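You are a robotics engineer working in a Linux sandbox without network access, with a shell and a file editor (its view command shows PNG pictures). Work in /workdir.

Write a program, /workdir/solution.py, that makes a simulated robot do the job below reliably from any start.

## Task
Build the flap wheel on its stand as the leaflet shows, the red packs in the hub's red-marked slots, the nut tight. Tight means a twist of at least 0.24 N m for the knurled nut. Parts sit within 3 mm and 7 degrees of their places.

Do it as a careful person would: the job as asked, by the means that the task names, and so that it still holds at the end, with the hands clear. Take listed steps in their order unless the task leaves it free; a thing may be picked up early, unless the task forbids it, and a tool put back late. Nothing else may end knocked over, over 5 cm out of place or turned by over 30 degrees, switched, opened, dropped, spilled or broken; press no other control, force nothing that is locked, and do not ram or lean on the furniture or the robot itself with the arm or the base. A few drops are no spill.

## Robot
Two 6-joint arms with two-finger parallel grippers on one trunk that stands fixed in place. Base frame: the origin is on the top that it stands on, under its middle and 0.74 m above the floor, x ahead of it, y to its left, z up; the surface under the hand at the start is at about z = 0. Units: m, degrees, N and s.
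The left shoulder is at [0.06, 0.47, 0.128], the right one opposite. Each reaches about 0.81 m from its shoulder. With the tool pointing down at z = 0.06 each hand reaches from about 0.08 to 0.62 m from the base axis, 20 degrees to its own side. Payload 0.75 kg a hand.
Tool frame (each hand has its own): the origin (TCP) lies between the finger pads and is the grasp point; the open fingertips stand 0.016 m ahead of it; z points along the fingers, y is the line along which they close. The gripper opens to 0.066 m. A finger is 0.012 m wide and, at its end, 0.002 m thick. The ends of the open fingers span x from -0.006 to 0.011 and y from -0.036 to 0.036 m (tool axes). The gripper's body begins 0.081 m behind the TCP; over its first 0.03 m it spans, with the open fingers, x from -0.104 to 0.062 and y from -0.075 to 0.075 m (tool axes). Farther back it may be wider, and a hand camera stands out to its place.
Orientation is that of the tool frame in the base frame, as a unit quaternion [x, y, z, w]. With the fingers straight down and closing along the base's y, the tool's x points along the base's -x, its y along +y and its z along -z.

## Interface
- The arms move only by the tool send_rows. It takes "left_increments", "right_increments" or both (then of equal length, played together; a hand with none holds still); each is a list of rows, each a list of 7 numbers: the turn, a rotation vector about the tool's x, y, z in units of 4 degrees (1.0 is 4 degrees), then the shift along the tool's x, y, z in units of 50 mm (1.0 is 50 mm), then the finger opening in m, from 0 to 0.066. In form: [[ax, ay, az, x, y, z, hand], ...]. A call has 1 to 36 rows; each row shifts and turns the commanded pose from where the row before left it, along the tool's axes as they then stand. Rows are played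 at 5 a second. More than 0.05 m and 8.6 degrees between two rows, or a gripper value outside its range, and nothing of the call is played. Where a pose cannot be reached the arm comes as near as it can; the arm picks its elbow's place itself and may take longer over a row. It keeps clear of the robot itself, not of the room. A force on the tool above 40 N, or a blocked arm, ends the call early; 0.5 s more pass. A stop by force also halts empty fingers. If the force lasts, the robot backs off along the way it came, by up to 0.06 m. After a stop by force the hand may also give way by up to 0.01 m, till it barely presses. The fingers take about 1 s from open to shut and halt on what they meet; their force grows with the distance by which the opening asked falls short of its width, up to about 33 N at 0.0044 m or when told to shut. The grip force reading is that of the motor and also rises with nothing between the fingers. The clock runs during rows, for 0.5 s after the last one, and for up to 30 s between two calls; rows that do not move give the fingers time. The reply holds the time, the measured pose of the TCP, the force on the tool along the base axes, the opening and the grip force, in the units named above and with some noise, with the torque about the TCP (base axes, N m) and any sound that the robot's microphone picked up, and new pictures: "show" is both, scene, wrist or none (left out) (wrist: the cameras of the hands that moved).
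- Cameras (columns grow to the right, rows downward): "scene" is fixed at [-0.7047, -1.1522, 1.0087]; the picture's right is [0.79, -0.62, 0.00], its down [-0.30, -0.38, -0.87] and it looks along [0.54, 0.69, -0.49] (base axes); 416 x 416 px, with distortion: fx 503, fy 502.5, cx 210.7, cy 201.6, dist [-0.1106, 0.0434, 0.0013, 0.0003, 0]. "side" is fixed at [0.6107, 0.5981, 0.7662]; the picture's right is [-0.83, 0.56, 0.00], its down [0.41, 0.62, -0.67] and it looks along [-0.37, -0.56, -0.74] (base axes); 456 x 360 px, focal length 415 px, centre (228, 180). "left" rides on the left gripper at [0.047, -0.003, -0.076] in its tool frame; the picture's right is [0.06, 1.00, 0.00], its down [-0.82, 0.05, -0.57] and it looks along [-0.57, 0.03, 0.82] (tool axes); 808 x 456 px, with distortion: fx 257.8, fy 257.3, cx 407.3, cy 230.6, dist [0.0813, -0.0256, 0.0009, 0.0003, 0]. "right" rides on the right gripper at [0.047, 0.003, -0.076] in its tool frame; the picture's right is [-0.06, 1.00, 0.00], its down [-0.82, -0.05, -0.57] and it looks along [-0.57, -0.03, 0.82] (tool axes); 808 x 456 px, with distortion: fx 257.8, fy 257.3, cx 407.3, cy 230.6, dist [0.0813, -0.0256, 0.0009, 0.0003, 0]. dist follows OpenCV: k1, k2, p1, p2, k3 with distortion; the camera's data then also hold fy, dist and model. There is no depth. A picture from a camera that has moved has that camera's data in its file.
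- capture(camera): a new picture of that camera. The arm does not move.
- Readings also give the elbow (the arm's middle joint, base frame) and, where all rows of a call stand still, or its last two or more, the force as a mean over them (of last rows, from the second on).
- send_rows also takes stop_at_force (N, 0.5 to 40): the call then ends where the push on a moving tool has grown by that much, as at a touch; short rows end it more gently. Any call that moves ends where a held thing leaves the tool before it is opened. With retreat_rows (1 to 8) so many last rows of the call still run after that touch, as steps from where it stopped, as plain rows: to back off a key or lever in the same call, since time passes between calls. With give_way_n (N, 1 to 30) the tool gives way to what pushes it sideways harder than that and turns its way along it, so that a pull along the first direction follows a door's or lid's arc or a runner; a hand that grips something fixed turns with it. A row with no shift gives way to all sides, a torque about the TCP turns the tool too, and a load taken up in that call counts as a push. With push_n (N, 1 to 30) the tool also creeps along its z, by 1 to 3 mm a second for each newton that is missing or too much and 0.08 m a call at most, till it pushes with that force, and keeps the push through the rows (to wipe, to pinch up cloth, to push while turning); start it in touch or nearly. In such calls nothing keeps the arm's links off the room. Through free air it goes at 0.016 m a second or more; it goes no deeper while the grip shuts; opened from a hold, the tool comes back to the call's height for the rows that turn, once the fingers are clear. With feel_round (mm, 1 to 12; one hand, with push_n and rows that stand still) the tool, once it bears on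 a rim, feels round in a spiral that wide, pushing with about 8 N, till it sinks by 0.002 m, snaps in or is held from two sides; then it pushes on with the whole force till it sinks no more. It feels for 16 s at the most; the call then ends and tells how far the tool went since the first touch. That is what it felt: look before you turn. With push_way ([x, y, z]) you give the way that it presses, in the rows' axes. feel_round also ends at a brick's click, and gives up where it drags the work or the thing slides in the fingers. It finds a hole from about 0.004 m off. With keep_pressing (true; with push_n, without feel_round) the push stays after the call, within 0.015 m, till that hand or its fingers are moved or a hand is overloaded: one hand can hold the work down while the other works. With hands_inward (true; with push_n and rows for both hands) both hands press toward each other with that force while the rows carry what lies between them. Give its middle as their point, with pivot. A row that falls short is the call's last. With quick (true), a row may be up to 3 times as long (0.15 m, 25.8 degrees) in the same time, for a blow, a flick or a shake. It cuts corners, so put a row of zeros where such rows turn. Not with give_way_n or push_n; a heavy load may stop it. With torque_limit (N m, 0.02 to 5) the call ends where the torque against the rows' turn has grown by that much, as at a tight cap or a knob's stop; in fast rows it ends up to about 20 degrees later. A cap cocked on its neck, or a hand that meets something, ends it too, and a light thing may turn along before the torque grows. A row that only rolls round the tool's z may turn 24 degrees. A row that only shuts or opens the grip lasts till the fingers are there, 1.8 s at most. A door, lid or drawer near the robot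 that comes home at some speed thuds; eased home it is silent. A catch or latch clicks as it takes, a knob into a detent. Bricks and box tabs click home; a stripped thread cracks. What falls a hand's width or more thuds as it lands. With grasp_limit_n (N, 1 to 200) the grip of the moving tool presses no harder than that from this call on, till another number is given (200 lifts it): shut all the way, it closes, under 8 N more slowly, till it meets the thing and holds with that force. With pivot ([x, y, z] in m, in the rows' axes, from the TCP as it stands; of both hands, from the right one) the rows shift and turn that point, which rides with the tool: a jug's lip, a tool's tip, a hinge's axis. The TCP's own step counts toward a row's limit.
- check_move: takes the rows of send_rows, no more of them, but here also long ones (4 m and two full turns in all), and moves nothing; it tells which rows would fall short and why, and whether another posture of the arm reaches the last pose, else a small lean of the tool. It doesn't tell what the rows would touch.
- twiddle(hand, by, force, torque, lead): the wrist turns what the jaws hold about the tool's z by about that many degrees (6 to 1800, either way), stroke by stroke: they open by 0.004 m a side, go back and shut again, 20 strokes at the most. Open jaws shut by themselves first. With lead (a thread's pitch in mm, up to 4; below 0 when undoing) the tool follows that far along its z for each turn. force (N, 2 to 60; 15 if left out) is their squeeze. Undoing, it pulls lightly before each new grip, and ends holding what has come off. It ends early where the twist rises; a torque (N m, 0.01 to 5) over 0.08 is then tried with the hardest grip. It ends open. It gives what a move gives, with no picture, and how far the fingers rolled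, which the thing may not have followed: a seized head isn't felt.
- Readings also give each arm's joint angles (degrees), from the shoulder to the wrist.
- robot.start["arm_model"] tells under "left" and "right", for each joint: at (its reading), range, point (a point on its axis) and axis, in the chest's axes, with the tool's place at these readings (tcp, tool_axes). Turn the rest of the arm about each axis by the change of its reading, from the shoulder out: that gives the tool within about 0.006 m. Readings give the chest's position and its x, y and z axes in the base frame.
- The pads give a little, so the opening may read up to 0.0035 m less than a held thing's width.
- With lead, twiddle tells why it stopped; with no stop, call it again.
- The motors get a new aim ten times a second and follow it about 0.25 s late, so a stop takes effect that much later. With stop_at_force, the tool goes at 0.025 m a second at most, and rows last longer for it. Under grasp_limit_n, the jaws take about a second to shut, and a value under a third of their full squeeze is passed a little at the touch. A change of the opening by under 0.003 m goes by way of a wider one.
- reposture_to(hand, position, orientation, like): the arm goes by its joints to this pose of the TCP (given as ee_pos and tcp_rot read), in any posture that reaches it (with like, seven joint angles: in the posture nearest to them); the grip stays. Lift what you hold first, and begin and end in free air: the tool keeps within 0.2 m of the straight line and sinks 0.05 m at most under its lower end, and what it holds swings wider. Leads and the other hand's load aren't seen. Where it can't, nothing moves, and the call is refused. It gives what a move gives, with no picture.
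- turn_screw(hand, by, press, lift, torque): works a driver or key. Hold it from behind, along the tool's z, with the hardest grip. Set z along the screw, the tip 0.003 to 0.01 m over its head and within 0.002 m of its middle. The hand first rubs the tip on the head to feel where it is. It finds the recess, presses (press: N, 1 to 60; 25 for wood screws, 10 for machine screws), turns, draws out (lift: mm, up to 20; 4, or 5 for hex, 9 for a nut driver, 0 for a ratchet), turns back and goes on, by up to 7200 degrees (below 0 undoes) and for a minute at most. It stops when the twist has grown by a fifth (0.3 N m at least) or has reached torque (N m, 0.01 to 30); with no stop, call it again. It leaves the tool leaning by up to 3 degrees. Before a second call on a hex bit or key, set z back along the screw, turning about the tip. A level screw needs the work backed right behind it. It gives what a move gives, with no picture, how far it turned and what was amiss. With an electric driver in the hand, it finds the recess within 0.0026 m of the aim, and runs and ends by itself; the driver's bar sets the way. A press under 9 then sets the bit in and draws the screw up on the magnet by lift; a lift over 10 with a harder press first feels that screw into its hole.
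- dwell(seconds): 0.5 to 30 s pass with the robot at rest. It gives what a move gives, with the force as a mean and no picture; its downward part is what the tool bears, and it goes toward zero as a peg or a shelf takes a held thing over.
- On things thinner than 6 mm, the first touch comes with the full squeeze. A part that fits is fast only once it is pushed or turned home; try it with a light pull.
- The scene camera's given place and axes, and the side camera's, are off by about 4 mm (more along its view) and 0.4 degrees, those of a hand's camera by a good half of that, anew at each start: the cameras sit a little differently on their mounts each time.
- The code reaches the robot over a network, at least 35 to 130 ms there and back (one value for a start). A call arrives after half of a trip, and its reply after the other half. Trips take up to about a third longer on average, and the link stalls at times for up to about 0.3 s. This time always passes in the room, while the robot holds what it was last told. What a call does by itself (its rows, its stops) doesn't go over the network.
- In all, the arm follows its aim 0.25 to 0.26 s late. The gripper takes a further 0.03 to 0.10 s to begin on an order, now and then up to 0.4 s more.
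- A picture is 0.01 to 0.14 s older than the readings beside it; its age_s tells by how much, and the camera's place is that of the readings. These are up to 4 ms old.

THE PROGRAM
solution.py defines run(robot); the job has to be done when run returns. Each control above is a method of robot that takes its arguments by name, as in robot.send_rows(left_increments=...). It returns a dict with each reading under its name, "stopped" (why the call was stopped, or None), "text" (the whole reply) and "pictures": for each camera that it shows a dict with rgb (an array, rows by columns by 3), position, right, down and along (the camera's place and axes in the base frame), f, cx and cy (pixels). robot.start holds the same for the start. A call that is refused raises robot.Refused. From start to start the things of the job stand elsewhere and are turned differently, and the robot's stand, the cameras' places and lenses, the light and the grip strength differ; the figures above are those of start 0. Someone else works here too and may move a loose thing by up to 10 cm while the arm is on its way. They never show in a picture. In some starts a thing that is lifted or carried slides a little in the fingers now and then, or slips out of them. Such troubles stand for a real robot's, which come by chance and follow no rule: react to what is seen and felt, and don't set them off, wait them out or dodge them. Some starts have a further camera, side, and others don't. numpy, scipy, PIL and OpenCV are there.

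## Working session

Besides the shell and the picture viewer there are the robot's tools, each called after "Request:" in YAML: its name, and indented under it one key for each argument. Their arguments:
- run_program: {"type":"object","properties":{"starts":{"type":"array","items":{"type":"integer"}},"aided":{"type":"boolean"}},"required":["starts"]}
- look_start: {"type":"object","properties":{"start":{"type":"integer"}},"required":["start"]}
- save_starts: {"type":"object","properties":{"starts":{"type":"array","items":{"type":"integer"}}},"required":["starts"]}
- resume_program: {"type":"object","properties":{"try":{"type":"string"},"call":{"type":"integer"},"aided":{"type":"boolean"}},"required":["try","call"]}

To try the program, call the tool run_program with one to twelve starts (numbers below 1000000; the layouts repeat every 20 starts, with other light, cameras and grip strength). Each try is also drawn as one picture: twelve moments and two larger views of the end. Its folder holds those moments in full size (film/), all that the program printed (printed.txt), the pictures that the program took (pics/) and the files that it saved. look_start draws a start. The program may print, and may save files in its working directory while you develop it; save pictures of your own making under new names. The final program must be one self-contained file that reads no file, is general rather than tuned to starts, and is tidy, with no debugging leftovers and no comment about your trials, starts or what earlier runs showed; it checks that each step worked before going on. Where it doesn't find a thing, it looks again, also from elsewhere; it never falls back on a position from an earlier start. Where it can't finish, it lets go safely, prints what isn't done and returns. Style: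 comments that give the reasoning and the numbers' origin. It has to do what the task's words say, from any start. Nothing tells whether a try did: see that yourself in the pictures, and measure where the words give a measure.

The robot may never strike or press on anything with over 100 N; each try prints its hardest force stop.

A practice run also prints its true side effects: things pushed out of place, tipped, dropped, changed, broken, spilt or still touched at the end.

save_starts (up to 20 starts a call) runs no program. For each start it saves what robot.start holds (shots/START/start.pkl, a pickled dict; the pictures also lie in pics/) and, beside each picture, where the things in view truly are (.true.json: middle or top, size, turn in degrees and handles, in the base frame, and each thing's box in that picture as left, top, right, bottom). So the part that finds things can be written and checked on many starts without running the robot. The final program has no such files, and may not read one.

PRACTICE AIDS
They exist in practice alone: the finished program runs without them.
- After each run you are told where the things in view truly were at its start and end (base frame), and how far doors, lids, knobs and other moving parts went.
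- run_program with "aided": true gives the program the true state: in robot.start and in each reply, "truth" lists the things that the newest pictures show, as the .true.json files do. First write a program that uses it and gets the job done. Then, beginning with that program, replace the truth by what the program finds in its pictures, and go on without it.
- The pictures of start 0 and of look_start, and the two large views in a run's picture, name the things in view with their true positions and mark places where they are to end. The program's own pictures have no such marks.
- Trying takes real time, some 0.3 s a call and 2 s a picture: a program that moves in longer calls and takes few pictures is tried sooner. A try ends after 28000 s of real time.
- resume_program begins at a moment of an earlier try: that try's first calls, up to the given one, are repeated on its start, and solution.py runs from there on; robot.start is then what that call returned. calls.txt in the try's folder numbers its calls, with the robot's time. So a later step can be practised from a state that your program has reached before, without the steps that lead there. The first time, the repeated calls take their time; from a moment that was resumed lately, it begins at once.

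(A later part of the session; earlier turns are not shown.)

```bash
cd /workdir; wc -l src/*.py dev/*.py; ls runs
```

```text
    85 src/a_geom.py
    88 src/b_shape.py
   157 src/c_view.py
    92 src/d_fit.py
   225 src/e_arm.py
   104 src/f_parts.py
    80 src/g_room.py
   227 src/h_see.py
   106 src/i_plan.py
   155 src/j_job.py
   154 src/k_do.py
    18 dev/an1.py
    15 dev/an10.py
    24 dev/an2.py
     5 dev/an3.py
    13 dev/an4.py
     7 dev/an5.py
     6 dev/an6.py
     9 dev/an7.py
    18 dev/an8.py
    18 dev/an9.py
    45 dev/base.py
    13 dev/bund.py
    49 dev/bund2.py
    55 dev/fing.py
     9 dev/fing2.py
    21 dev/full.py
    69 dev/harness.py
    25 dev/kin0.py
    23 dev/lib.py
    17 dev/mont.py
     8 dev/plot.py
    17 dev/pv.py
    21 dev/reg.py
     8 dev/run1.py
    19 dev/run2.py
    19 dev/servo_run.py
    61 dev/shapes0.py
    19 dev/survey_run.py
    20 dev/sv.py
     9 dev/t1.py
    31 dev/t10.py
    23 dev/t11.py
    20 dev/t12.py
    14 dev/t13.py
    12 dev/t2.py
     7 dev/t3.py
    40 dev/t4.py
    29 dev/t5.py
    18 dev/t6.py
    16 dev/t7.py
    31 dev/t8.py
     1 dev/t9.py
  2375 total
002_start0
003_start0
004_start0
005_start0
005_start3
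006_start0
007_start0
008_start3
009_start0
009_start1
009_start2
009_start3
009_start4
009_start5
009_start6
009_start7
009_start8
009_start9
010_start3
011_start3
012_start3
013_start3
```

```bash
cd /workdir; cat src/a_geom.py src/b_shape.py src/c_view.py
```

```text
from functools import cached_property

import cv2
import numpy as np
from scipy.optimize import least_squares
from scipy.spatial.transform import Rotation

MM = 1e-3
DEG = np.pi / 180
HANDS = ("left", "right")
UP = np.array([0.0, 0.0, 1.0])


# ---------------------------------------------------------------- poses (4 x 4 matrices)

def pose(rot=None, pos=(0, 0, 0)):
    T = np.eye(4)
    if rot is not None:
        T[:3, :3] = rot
    T[:3, 3] = pos
    return T


def inv(T):
    return pose(T[:3, :3].T, -T[:3, :3].T @ T[:3, 3])


def turn(vec):
    return cv2.Rodrigues(np.array(vec, float))[0]


def turn_vec(R):
    return Rotation.from_matrix(R[:3, :3]).as_rotvec()


def shift(x, y, z):
    return pose(None, (x, y, z))


def spin(angle):
    return pose(turn((0, 0, angle)))


def nudge(v):
    """A small motion from six numbers: rotation vector, then shift."""
    return pose(turn(v[:3]), v[3:6])


def gap(A, B):
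    """The six numbers that take A to B, in A's own axes."""
    D = inv(A) @ B
    return np.r_[turn_vec(D), D[:3, 3]]


def apply(T, P):
    return np.asarray(P, float) @ T[:3, :3].T + T[:3, 3]


def unit(v):
    v = np.asarray(v, float)
    return v / np.maximum(np.linalg.norm(v, axis=-1, keepdims=True), 1e-12)


def wrap(angle, period=2 * np.pi):
    return (angle + period / 2) % period - period / 2


def heading(T):
    return np.arctan2(T[1, 0], T[0, 0])


def level(T, z=0.0):
    """The upright pose at height z with the same place and heading."""
    return shift(T[0, 3], T[1, 3], z) @ spin(heading(T))


def apart(A, B):
    return np.linalg.norm(A[:2, 3] - B[:2, 3])


def lean(T):
    """Angle between a frame's z axis and the vertical."""
    return np.arccos(np.clip(T[2, 2], -1, 1))


# ---------------------------------------------------------------- edge models

ANY, DARK, LIGHT, RED, BLUE, GREEN, YELLOW, GREY, TABLE = range(9)
# What lies on an edge's inner side, as a direction in RGB in which the colour must step.
CUES = np.array([[0, 0, 0], [-1, -1, -1], [1, 1, 1], [1.4, -1.1, -0.3], [-1.1, -0.3, 1.4], [-1.3, 1.3, 0]]) / 1.8


class Shape:
    """Points along a thing's edges, and the convex solids with which it hides what lies behind."""

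    def __init__(self, spacing):
        self.spacing = spacing
        self.rows = []
        self.solids = []

    def edge(self, a, b, face, other, inward, cue=ANY, smooth=False, tag=0, density=1):
        """An edge shows if one of its two faces does; a smooth one only as an outline."""
        a, b = np.asarray(a, float), np.asarray(b, float)
        n = max(1, int(np.linalg.norm(b - a) / self.spacing * density + 0.37))
        for t in (np.arange(n) + 0.5) / n:
            self.rows.append(np.r_[a + t * (b - a), unit(b - a), face, other, inward, cue, smooth, tag])

    def outline(self, points, z, cue=ANY, closed=True, face=UP, tag=0):
        """A figure on a level face; it runs anticlockwise round the side that the cue describes."""
        points = np.asarray(points, float)
        for a, b in list(zip(points, np.roll(points, -1, 0)))[:None if closed else -1]:
            inward = np.cross(UP, np.r_[unit(b - a), 0])
            self.edge(np.r_[a, z], np.r_[b, z], face, face, inward, cue, tag=tag)

    def solid(self, points, z0, z1):
        points = np.asarray(points, float)
        along = unit(np.roll(points, -1, 0) - points)
        out = np.c_[along[:, 1], -along[:, 0], np.zeros(len(points))]
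        self.solids.append((np.vstack([out, UP, -UP]), np.r_[(out[:, :2] * points).sum(1), z1, -z0]))
        return out

    def prism(self, points, z0, z1, cue=ANY, smooth=False, rims=(True, True), sides=True, skip=(), fine=(), tag=0):
        """An upright convex prism; the cue holds where an edge is part of its outline. Fine sides get more points."""
        points = np.asarray(points, float)
        out = self.solid(points, z0, z1)
        for i, (a, b) in enumerate(zip(points, np.roll(points, -1, 0))):
            for drawn, z, cap in zip(rims, (z0, z1), (-UP, UP)):
                if drawn and i not in skip:
                    self.edge(np.r_[a, z], np.r_[b, z], cap, out[i], -cap - out[i], cue, False, tag,
                              2 if i in fine else 1)
            if sides:
                self.edge(np.r_[a, z0], np.r_[a, z1], out[i - 1], out[i], -out[i - 1] - out[i], cue, smooth, tag)

    def done(self):
        rows = np.array(self.rows)
        self.P, self.along, self.face, self.other, self.inward = (rows[:, i:i + 3] for i in range(0, 15, 3))
        self.cue, self.smooth, self.tag = rows[:, 15].astype(int), rows[:, 16] > 0, rows[:, 17].astype(int)
        self.radius = np.linalg.norm(self.P[:, :2], axis=1).max()
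        self.height = self.P[:, 2].max()
        return self

    def distance(self, P):
        """How far the nearest of the points P is from the solids; a little short of the truth at corners."""
        return min((P @ A.T - b).max(1).min() for A, b in self.solids)

    def hides(self, P, eye, margin):
        """Which of the points P are hidden from the eye by the solids, grown by the margin."""
        hidden = np.zeros(len(P), bool)
        for A, b in self.solids:
            height = P @ A.T - (b + margin)
            rate = (eye - P) @ A.T
            rate[np.abs(rate) < 1e-12] = 1e-12
            t = -height / rate
            enter = np.where(rate < 0, t, 0).max(1)
            leave = np.where(rate > 0, t, 1).min(1)
            hidden |= np.maximum(enter, 0) < np.minimum(leave, 1)
        return hidden


def ring(radius, n=48, centre=(0, 0), phase=0.0):
    """A regular polygon whose sides' middles lie on the circle."""
    a = phase + (np.arange(n) + 0.5) * 2 * np.pi / n
    return np.c_[np.cos(a), np.sin(a)] * radius / np.cos(np.pi / n) + centre


def box(x0, x1, y0, y1):
    return np.array([[x0, y0], [x1, y0], [x1, y1], [x0, y1]], float)


def turned(points, angle):
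    return np.asarray(points) @ turn((0, 0, angle))[:2, :2].T


# ---------------------------------------------------------------- pictures

class View:
    """One picture of a hand's camera."""

    def __init__(self, arm, picture):
        self.arm, self.q, self.opening = arm, arm.q, arm.width
        self.rgb = np.ascontiguousarray(picture["rgb"])
        self.soft = cv2.GaussianBlur(self.rgb.astype(np.float32), (0, 0), 0.6)
        self.f = np.array([picture["f"], picture.get("fy", picture["f"])])
        self.c = np.array([picture["cx"], picture["cy"]])
        self.dist = np.array(picture.get("dist", np.zeros(5)), float)
        self.size = np.array(self.rgb.shape[1::-1])
        self.blocked = np.zeros(self.rgb.shape[:2], bool)
        self.update()

    def update(self):
        """Takes over what is now known of the arm."""
        self.tool = self.arm.tool(self.q)
        self.back = inv(self.tool @ self.arm.mount)  # from the base frame to the camera's
        self.eye = inv(self.back)[:3, 3]

    def pixels(self, P):
        """Where points of the base frame show, and whether they do."""
        P = apply(self.back, P)
        uv = self.project(P)
        return uv, self.free(uv) & (P[..., 2] > 0.02)

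    def tint(self):
        """Log ratios red to green and blue to green: they hold in light and shade."""
        red, green, blue = np.log(self.soft + 10).transpose(2, 0, 1)
        return red - green, blue - green

    @cached_property
    def paint(self):
        """Each pixel's kind of colour. The limits lie halfway from the table's tint to the things'."""
        red, blue = (tint - table for tint, table in zip(self.tint(), self.arm.table_tint))
        return np.select([blue > 0.5, red < -0.3, blue < -0.5, red > 0.3, blue > 0.085],
                         [BLUE, GREEN, YELLOW, RED, GREY], TABLE).astype(np.uint8)

    def shows(self, P, paints):
        """For points of the base frame: whether they show in one of these colours, and whether at all."""
        uv, seen = self.pixels(P)
        px = np.clip(np.rint(uv), 0, self.size - 1).astype(int)
        return np.isin(self.paint[px[..., 1], px[..., 0]], paints) & seen, seen

    def project(self, P):
        z = np.maximum(P[..., 2], 1e-3)
        x, y = P[..., 0] / z, P[..., 1] / z
        k1, k2, p1, p2, k3 = self.dist
        r2 = np.minimum(x * x + y * y, 3.2)  # the lens polynomial folds back beyond the picture's corners
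        k = 1 + r2 * (k1 + r2 * (k2 + r2 * k3))
        u = x * k + 2 * p1 * x * y + p2 * (r2 + 2 * x * x)
        v = y * k + p1 * (r2 + 2 * y * y) + 2 * p2 * x * y
        return np.stack([u, v], -1) * self.f + self.c

    def rays(self, uv):
        uv = np.asarray(uv, float)
        ray = np.concatenate([(uv - self.c) / self.f, np.ones(uv.shape[:-1] + (1,))], -1)
        for _ in range(8):
            ray[..., :2] += 0.9 * (uv - self.project(ray)) / self.f
        return ray

    def free(self, uv, border=3):
        """Which pixels lie in the picture and are not covered by the fingers."""
        inside = ((uv > border) & (uv < self.size - 1 - border)).all(-1)
        px = np.clip(np.rint(uv), 0, self.size - 1).astype(int)
        return inside & ~self.blocked[px[..., 1], px[..., 0]]

    def colours(self, uv, image=None):
        uv = np.asarray(uv, np.float32)
        grid = uv.reshape(len(uv), -1, 2)
        got = cv2.remap(self.soft if image is None else image, grid[..., 0], grid[..., 1], cv2.INTER_CUBIC,
                        borderMode=cv2.BORDER_REPLICATE)
        return got.reshape(uv.shape[:-1] + got.shape[2:])


class Edges:
    """The edge points of a shape that a view can see, with the shape at T in the camera's frame."""

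    def __init__(self, view, shape, T, others=(), tags=None):
        eye = inv(T)[:3, 3]
        sight = unit(eye - shape.P)
        a, b = (shape.face * sight).sum(1), (shape.other * sight).sum(1)
        rim = a * b < 0
        keep = np.where(shape.smooth, rim, np.maximum(a, b) > 0.02)
        keep &= np.abs((shape.along * sight).sum(1)) < 0.995
        if tags is not None:
            keep &= np.isin(shape.tag, tags)
        Pc = apply(T, shape.P)
        keep &= (Pc[:, 2] > 0.02) & view.free(view.project(Pc))
        index = np.flatnonzero(keep)
        index = index[~shape.hides(shape.P[index], eye, -0.15 * MM)]
        for other, To in others:
            back = inv(To)
            index = index[~other.hides(apply(back, Pc[index]), back[:3, 3], 0.4 * MM)]
        self.view, self.index = view, index
        self.P, self.along, self.inward = shape.P[index], shape.along[index], shape.inward[index]
        self.tag = shape.tag[index]
        flat = (shape.face[index] * shape.other[index]).sum(1) > 0.999
        self.cue = np.where(rim[index] | flat, shape.cue[index], ANY)
        if len(shape.solids) > 1:  # a dark piece need not be darker than another piece behind it
            beside = self.P - 0.5 * MM * unit(self.inward)
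            self.cue[(self.cue == DARK) & shape.hides(eye + 3 * (beside - eye), eye, 0)] = ANY

    def __len__(self):
        return len(self.index)

    def layout(self, T):
        """Pixel places, and the unit normals that point to the edges' inner side."""
        def at(P):
            return self.view.project(apply(T, P))
        uv = at(self.P)
        along = unit(at(self.P + 1e-4 * self.along) - uv)
        normal = np.c_[-along[:, 1], along[:, 0]]
        side = ((at(self.P + 1e-4 * self.inward) - uv) * normal).sum(1)
        return uv, normal * np.where(side < 0, -1, 1)[:, None]

    def profile(self, T, reach):
        """Edge strength along each normal, every half pixel."""
        uv, normal = self.layout(T)
        along = np.c_[normal[:, 1], -normal[:, 0]]
        steps = np.arange(-2 * reach - 2, 2 * reach + 3) / 2
        grid = uv[:, None, None] + steps[None, :, None, None] * normal[:, None, None] \
            + np.array([-1.0, 0, 1.0])[None, None, :, None] * along[:, None, None]
        colour = self.view.colours(grid).mean(2)
        slope = colour[:, 2:] - colour[:, :-2]
        signed = np.einsum("nsc,nc->ns", slope, CUES[self.cue])
        size = np.where(self.cue[:, None] == ANY, np.linalg.norm(slope, axis=2), np.maximum(signed, 0))
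        # Steps count relative to the brightness, so that black on black shows as well as grey on white.
        return uv, normal, steps[1:-1], size, 25 + colour[:, 1:-1].mean(2)

    def match(self, T, reach):
        """Looks along each normal for the likeliest edge; keeps it as a line in the picture."""
        if not len(self):
            self.normal, self.offset, self.weight = np.zeros((0, 2)), np.zeros(0), np.zeros(0)
            return self
        uv, self.normal, steps, size, brightness = self.profile(T, reach)
        peak = (size[:, 1:-1] >= size[:, :-2]) & (size[:, 1:-1] > size[:, 2:])
        contrast = (size / brightness)[:, 1:-1]
        worth = np.where(peak, contrast / (contrast + 0.12) * np.exp(-0.5 * (steps[1:-1] / (0.75 * reach)) ** 2), 0)
        rows, best = np.arange(len(uv)), worth.argmax(1)
        lo, mid, hi = (size[rows, best + k] for k in range(3))
        found = steps[best + 1] + np.clip(0.25 * (lo - hi) / np.minimum(lo - 2 * mid + hi, -1e-9), -0.25, 0.25)
        strength = np.where(worth[rows, best] > 0, contrast[rows, best], 0)
        self.weight = strength ** 2 / (strength ** 2 + 0.07 ** 2)
        self.offset = (uv * self.normal).sum(1) + found
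        return self

    def misses(self, T):
        return (self.view.project(apply(T, self.P)) * self.normal).sum(1) - self.offset

    def support(self, T, tolerance=0.7):
        """For each point, how well an edge of the picture bears it out (0 to 1)."""
        return self.weight * np.exp(-0.5 * (self.misses(T) / tolerance) ** 2)
```

```bash
cd /workdir; cat src/d_fit.py src/e_arm.py
```

```text
# ---------------------------------------------------------------- fitting shapes to pictures

def scan(edges, T, shifts, blur=1.5):
    """How well the picture bears out the edges, for each of many shifts in the camera's frame."""
    if len(edges) < 8:
        return np.zeros(len(shifts))
    view = edges.view
    some = np.unique(np.linspace(0, len(edges) - 1, 120).astype(int))
    normal, cue = edges.layout(T)[1][some].astype(np.float32), edges.cue[some]
    uv = view.project((apply(T, edges.P[some])[None] + np.asarray(shifts)[:, None]).astype(np.float32))
    px = np.clip(np.rint(uv), 0, view.size - 1).astype(int)
    low, high = np.maximum(px.min((0, 1)) - 8, 0), px.max((0, 1)) + 9
    soft = cv2.GaussianBlur(view.soft[low[1]:high[1], low[0]:high[0]], (0, 0), blur)
    scale = (blur / 8 / (25 + soft.mean(2)))[..., None]
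    du, dv = ((cv2.Sobel(soft, -1, *d) * scale)[px[..., 1] - low[1], px[..., 0] - low[0]] for d in ((1, 0), (0, 1)))
    across, lengthwise = du * normal[:, :1] + dv * normal[:, 1:], du * normal[:, 1:] - dv * normal[:, :1]
    size = np.where(cue == ANY, np.linalg.norm(across, axis=2), (across * CUES[cue]).sum(2))
    size = np.maximum(size - np.linalg.norm(lengthwise, axis=2), 0)
    return np.where(view.free(uv), size / (size + 0.08), 0.15).mean(1)


def seek(views, shape, T, turns, shifts, blur=1.5, keep=1):
    """The likeliest poses near T: turned about its own axes, shifted along the base's."""
    found = []
    for vec in turns:
        there, score = T @ pose(turn(vec)), 0
        for view in views:
            seen = view.back @ there
            score = score + scan(Edges(view, shape, seen), seen, shifts @ view.back[:3, :3].T, blur)
        found.append((score.max(), shift(*shifts[score.argmax()]) @ there))
    return [there for _, there in sorted(found, key=lambda pair: -pair[0])[:keep]]


def lattice(*axes):
    """All points of a grid; each axis is given as (half width, step), or as None if it stays at 0."""
    counts = [(int(axis[0] / axis[1] + 1e-6), axis[1]) if axis else (0, 0.0) for axis in axes]
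    lines = [np.arange(-n, n + 1) * step for n, step in counts]
    return np.stack(np.meshgrid(*lines, indexing="ij"), -1).reshape(-1, len(lines))


class Fit:
    """Least squares of edge points and a prior over some unknowns x.

    scene(x) lists (view, shape, pose in the camera's frame); shapes of one view hide each other.
    """

    def __init__(self, scene, sigma, reaches=(5, 3, 2, 1.5), x=None, hidden=None, tags=None):
        sigma = np.asarray(sigma, float)
        x = np.zeros(len(sigma)) if x is None else np.array(x, float)
        self.cov = np.diag(sigma ** 2)
        for reach in reaches:
            items = scene(x)
            blockers = items + (hidden(x) if hidden else [])
            self.edges = [Edges(view, shape, T, [(s, To) for v, s, To in blockers if v is view and To is not T],
                                (tags or {}).get(shape)).match(T, reach) for view, shape, T in items]
            weight = np.concatenate([e.weight for e in self.edges])
            if not len(weight):
                break
            miss = self.misses(scene(x))
            J = np.array([(self.misses(scene(x + d)) - miss) * 100 for d in np.diag(sigma / 100)]).T
            step = np.zeros(len(x))
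            for scale in np.array([0.8, 0.5, 0.35, 0.25, 0.25]) * reach:
                # Neighbouring points err together, so each counts as if it were 0.8 px off.
                w = weight / (1 + ((miss + J @ step) / scale) ** 2) ** 2 / 0.8 ** 2
                normal = J.T @ (J * w[:, None]) + np.eye(len(x))
                step = -np.linalg.solve(normal, J.T @ (w * miss) + x / sigma)
            x = x + step * sigma
            self.cov = np.linalg.inv(normal) * np.outer(sigma, sigma)
        self.x, self.items = x, scene(x)
        self.poses = [T for _, _, T in self.items]
        self.support = [e.support(T) for e, T in zip(self.edges, self.poses)]
        self.quality = [s.sum() / (len(s) + 4) for s in self.support]
        self.overall = sum(s.sum() for s in self.support) / (sum(map(len, self.support)) + 4)

    def misses(self, items):
        return np.concatenate([e.misses(T) for e, (_, _, T) in zip(self.edges, items)])


def fit_pose(views, shape, T, sigma, others=(), reaches=(4, 3, 2, 1.5)):
    """Fits one shape to some views. The result's T is its pose in the base frame."""
    free = np.flatnonzero(sigma)

    def place(x):
        return T @ nudge(np.bincount(free, x, 6))

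    blockers = [(view, thing.shape, view.back @ thing.T) for view in views for thing in others]
    fit = Fit(lambda x: [(view, shape, view.back @ place(x)) for view in views], np.array(sigma)[free], reaches,
              hidden=lambda x: blockers)
    fit.T = place(fit.x)
    return fit


# ---------------------------------------------------------------- the arms

DOWN = pose(np.diag([-1.0, 1.0, -1.0]))
OPEN = 0.066
# Half width of each joint's friction band: a joint only moves once its aim is this far ahead of it.
# The shoulder's grows with the arm's weight on it, and is given for each metre of reach.
SLACK = np.array([0.17, 1.72, 0.43, 0.18, 0.21, 0.18]) * DEG
SCATTER = np.repeat([0.15 * DEG, 0.5 * MM], 3)  # each move is aimed about this far off, anew every time
ROW_SHIFT, ROW_TURN = 0.05, 4 * DEG  # units of send_rows


def hand_down(position, yaw=0.0, pitch=0.0):
    """A tool pose. At yaw 0 the camera is on the robot's side; pitch swings it over the fingertips."""
    return shift(*position) @ spin(yaw) @ pose(turn((0, pitch, 0))) @ DOWN


def angle_about(axis, a, b):
    return np.arctan2((np.cross(a, b) * axis).sum(-1), (a * b).sum(-1))


class Chain:
    """An arm's kinematics: waist, two parallel pitch joints and a wrist whose three axes meet."""

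    def __init__(self, start, hand):
        model = start["arm_model"][hand]
        self.used = np.linalg.norm(model["axis"], axis=1) > 0.5
        self.q0 = np.array(model["at"])[self.used] * DEG
        self.limits = np.array(model["range"])[self.used] * DEG
        self.axes = unit(np.array(model["axis"])[self.used])
        self.points = np.array(model["point"])[self.used] + start["chest position"]
        self.T0 = pose(Rotation.from_matrix(np.transpose(model["tool_axes"])).as_matrix(),
                       np.add(model["tcp"], start["chest position"]))
        self.shoulder, elbow, wrist = self.points[[1, 2, 4]]
        self.upper, self.fore = np.linalg.norm(elbow - self.shoulder), np.linalg.norm(wrist - elbow)
        self.wrist = apply(inv(self.T0), wrist)
        self.angles0, axes, _ = self.geometry(self.T0)
        self.signs = np.sign((np.array(axes) * self.axes).sum(1))

    def geometry(self, T):
        """The elbow-up posture for tool poses T: six angles, their axes, and the reach left over."""
        arm = T[..., :3, :3] @ self.wrist + T[..., :3, 3] - self.shoulder
        length = np.linalg.norm(arm, axis=-1)
        out = unit(arm * (1, 1, 0))
        across = np.cross(UP, out)
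        a, b = self.upper, self.fore
        dip = np.arctan2(-arm[..., 2], (arm * out).sum(-1)) \
            - np.arccos(np.clip((a * a + length ** 2 - b * b) / (2 * a * length), -1, 1))
        bend = np.arccos(np.clip((length ** 2 - a * a - b * b) / (2 * a * b), -1, 1))
        fore = out * np.cos(dip + bend)[..., None] - UP * np.sin(dip + bend)[..., None]
        tool = T[..., :3, 2]
        hinge = unit(np.cross(fore, tool))
        angles = [np.arctan2(out[..., 1], out[..., 0]), dip, bend, angle_about(fore, across, hinge),
                  angle_about(hinge, fore, tool), angle_about(tool, hinge, T[..., :3, 1])]
        return np.stack(angles, -1), [UP, across, across, fore, hinge, tool], a + b - length

    def joints(self, T):
        return wrap(self.q0 + self.signs * (self.geometry(T)[0] - self.angles0))

    def forward(self, q, jacobian=False):
        T, lines = np.eye(4), []
        for axis, point, angle in zip(self.axes, self.points, q - self.q0):
            lines.append((T[:3, :3] @ axis, apply(T, point)))
            R = turn(axis * angle)
            T = T @ pose(R, point - R @ point)
        T = T @ self.T0
        if not jacobian:
            return T
        axes, points = np.array(lines).transpose(1, 0, 2)
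        return T, np.c_[axes, np.cross(axes, T[:3, 3] - points)].T


def error(T, goal):
    """Turn and shift from T to the goal, in the base's axes."""
    return np.r_[turn_vec(goal[:3, :3] @ T[:3, :3].T), goal[:3, 3] - T[:3, 3]]


class Arm:
    """One arm, worked in true poses: the readings, mended by the joints' offsets and the foot's place."""

    def __init__(self, robot, hand):
        self.robot, self.hand = robot, hand
        self.chain = Chain(robot.start, hand)
        self.side = 1 if hand == "left" else -1
        self.errors, self.offsets, self.base = np.zeros(15), np.zeros(6), np.eye(4)  # what the calibration finds
        self.held = None  # the part in the jaws, with its pose in the tool's frame
        self.barred = []  # poses that the robot would not take
        self.grip = OPEN
        self.read(robot.start)
        self.aim = self.q  # the posture that the motors were last told to take
        picture = robot.start["pictures"][hand]
        axes = Rotation.from_matrix(np.c_[picture["right"], picture["down"], picture["along"]]).as_matrix()
        self.mount = self.first_mount = inv(self.T) @ pose(axes, picture["position"])

    def read(self, reply):
        """Joint angles come in steps of 0.1 degree; the tool's place, in steps of 0.1 mm, refines them."""
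        self.reply = reply
        self.width = reply[self.hand + "_gripper_width"]
        q = np.array(reply[self.hand + "_joint angles"])[self.chain.used] * DEG
        T, J = self.chain.forward(q, True)
        told = pose(Rotation.from_quat(reply[self.hand + "_tcp_rot"]).as_matrix(), reply[self.hand + "_ee_pos"])
        w = 1 / np.array([0.035 * DEG] * 3 + [0.04 * MM] * 3)
        A = np.vstack([J * w[:, None], np.eye(6) / (0.035 * DEG)])
        self.q = q + np.linalg.lstsq(A, np.r_[error(T, told) * w, np.zeros(6)], rcond=None)[0]

    def tool(self, q):
        return self.base @ self.chain.forward(q + self.offsets)

    @property
    def T(self):
        return self.tool(self.q)

    def joints(self, T):
        return wrap(self.chain.joints(inv(self.base) @ T) - self.offsets)

    def spare(self, T):
        """By how much the arm falls short of being stretched."""
        return self.chain.geometry(inv(self.base) @ T)[2]

    def reaches(self, T):
        """Whether poses can be taken with some reach and some of each joint's range to spare."""
        q, (low, high) = self.joints(T), self.chain.limits.T
        inside = ((q > low + 8 * DEG) & (q < high - 8 * DEG)).all(-1)
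        return inside & (self.spare(T) > 12 * MM) & (q[..., 4] > 20 * DEG)

    def refuses(self, T):
        return any(apart(T, B) < 30 * MM and np.linalg.norm(gap(T, B)[:3]) < 14 * DEG for B in self.barred)

    def slack(self, q):
        reach = np.hypot(*(apply(self.chain.forward(q), self.chain.wrist) - self.chain.shoulder)[:2])
        return SLACK * (1, reach, 1, 1, 1, 1)

    def rows(self, aims):
        poses = [self.chain.forward(q) for q in [self.aim] + list(aims)]
        steps = [gap(a, b) / ([ROW_TURN] * 3 + [ROW_SHIFT] * 3) for a, b in zip(poses, poses[1:])]
        return [np.round(np.r_[step, self.grip], 7).tolist() for step in steps]

    def send(self, aims, expect=None, look=False, **options):
        """Plays joint aims, one a row. True if all were played."""
        reply = self.robot.send_rows(**{self.hand + "_increments": self.rows(aims)}, **options,
                                     **({"show": "wrist"} if look else {}))
        self.read(reply)
        if reply["stopped"] or "out of reach" in reply["text"]:
            self.aim = self.q
            return False
        # The aim cannot be read back, and a load shifts it. Where a move in free air misses the posture
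        # expected, half of the miss is put down to that and half to chance.
        self.aim = aims[-1] if expect is None else aims[-1] + (self.q - expect) / 2
        return True

    def jaws(self, opening, **options):
        """Moves the fingers alone."""
        self.grip = float(np.clip(opening, 0, OPEN))
        return self.send([self.aim], **options)

    def solve(self, T):
        """The closed form's posture, with its last 0.3 mm mended by a step of Newton's."""
        q = self.joints(T)
        there, J = self.chain.forward(q + self.offsets, True)
        return q + np.linalg.lstsq(J, error(self.base @ there, T), rcond=1e-3)[0]

    def straight(self, goal, start=None):
        """Postures along the straight way to a pose."""
        start = self.T if start is None else start
        way = error(start, goal)
        n = int(max(np.linalg.norm(way[3:]) / (10 * MM), np.linalg.norm(way[:3]) / (5 * DEG))) + 1
        return [self.solve(pose(turn(way[:3] * t) @ start[:3, :3], start[:3, 3] + way[3:] * t))
                for t in np.arange(1, n + 1) / n]

    def follow(self, path, pace=30 * MM, touch=False, **options):
        """Takes the joints along a path, at most `pace` a row, with a soft start and end.

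        With `touch`, the path may end against something, and the arm then keeps pressing on it.
        """
        path = np.array([self.q] + list(path))
        poses = [self.chain.forward(q) for q in path]
        steps = np.array([gap(a, b) for a, b in zip(poses, poses[1:])])
        rows = np.maximum(np.linalg.norm(steps[:, 3:], axis=1) / pace, np.linalg.norm(steps[:, :3], axis=1) / (7 * DEG))
        along = np.r_[0, np.cumsum(rows + 1e-9)]
        n = int(np.ceil(along[-1])) + 2
        speed = np.minimum(np.minimum(np.arange(1, n + 1), np.arange(n, 0, -1)), 3)
        stops = np.array([np.interp(np.r_[0, np.cumsum(speed)] / speed.sum() * along[-1], along, column)
                          for column in path.T]).T
        # A joint with next to no way to go is aimed at the middle of its band, where chance leaves it alone.
        ways = np.sign(np.diff(stops, axis=0)) * (np.ptp(path, axis=0) > 0.02 * DEG)
        aims = [q + way * self.slack(q) for q, way in zip(stops, np.vstack([ways[:1], ways]))]
        while len(aims) > 35:
            if not self.send(aims[:30], **{k: v for k, v in options.items() if k != "look"}):
                return False
            aims = aims[30:]
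        return self.send(aims + aims[-1:], None if touch else path[-1], **options)

    def swing(self, q, start=None):
        """Postures along the way on which all joints turn evenly."""
        start = self.q if start is None else start
        return list(np.linspace(start, q, int(np.abs(q - start).max() / (3 * DEG)) + 2)[1:])

    def edge_toward(self, goal, within, at=(0, 0, 0), **options):
        """One short move to a pose, by just those joints that gain more than their scatter spoils.

        What counts is the angle, and the place of the tool's point `at`, in units of (angle, sideways, height).
        """
        T, J = self.chain.forward(self.q + self.offsets, True)
        scatter = np.linalg.inv(J) * SCATTER
        size = np.linalg.norm(scatter, axis=1)
        leak = size * np.exp(-0.95 * self.slack(self.q) / size)  # what gets past the band of a joint at rest
        J[3:] += np.cross(J[:3].T, T[:3, :3] @ at).T
        J /= np.repeat(within, (3, 2, 1))[:, None]
        miss, ways = J @ (self.solve(goal) - self.q), []
        for code in range(1, 64):
            moved, step = (code >> np.arange(6)) & 1 > 0, np.zeros(6)
            step[moved] = np.linalg.lstsq(J[:, moved], miss, rcond=None)[0]
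            spoilt = ((J[:, moved] @ scatter[moved]) ** 2).sum() + ((J * leak)[:, ~moved] ** 2).sum()
            ways.append((((J @ step - miss) ** 2).sum() + spoilt, step))
        return self.follow([self.q + min(ways, key=lambda way: way[0])[1]], 4 * MM, **options)

    def settle(self, goal, within, at=(0, 0, 0), tries=6):
        """Homes in on a pose. True if it got there."""
        for n in range(tries + 1):
            miss = error(self.T @ shift(*at), goal @ shift(*at)) / np.repeat(within, (3, 2, 1))
            if max(np.abs(miss).max(), np.hypot(*miss[3:5])) < 1:
                return True
            if n == tries or not self.edge_toward(goal, within, at):
                return False
```

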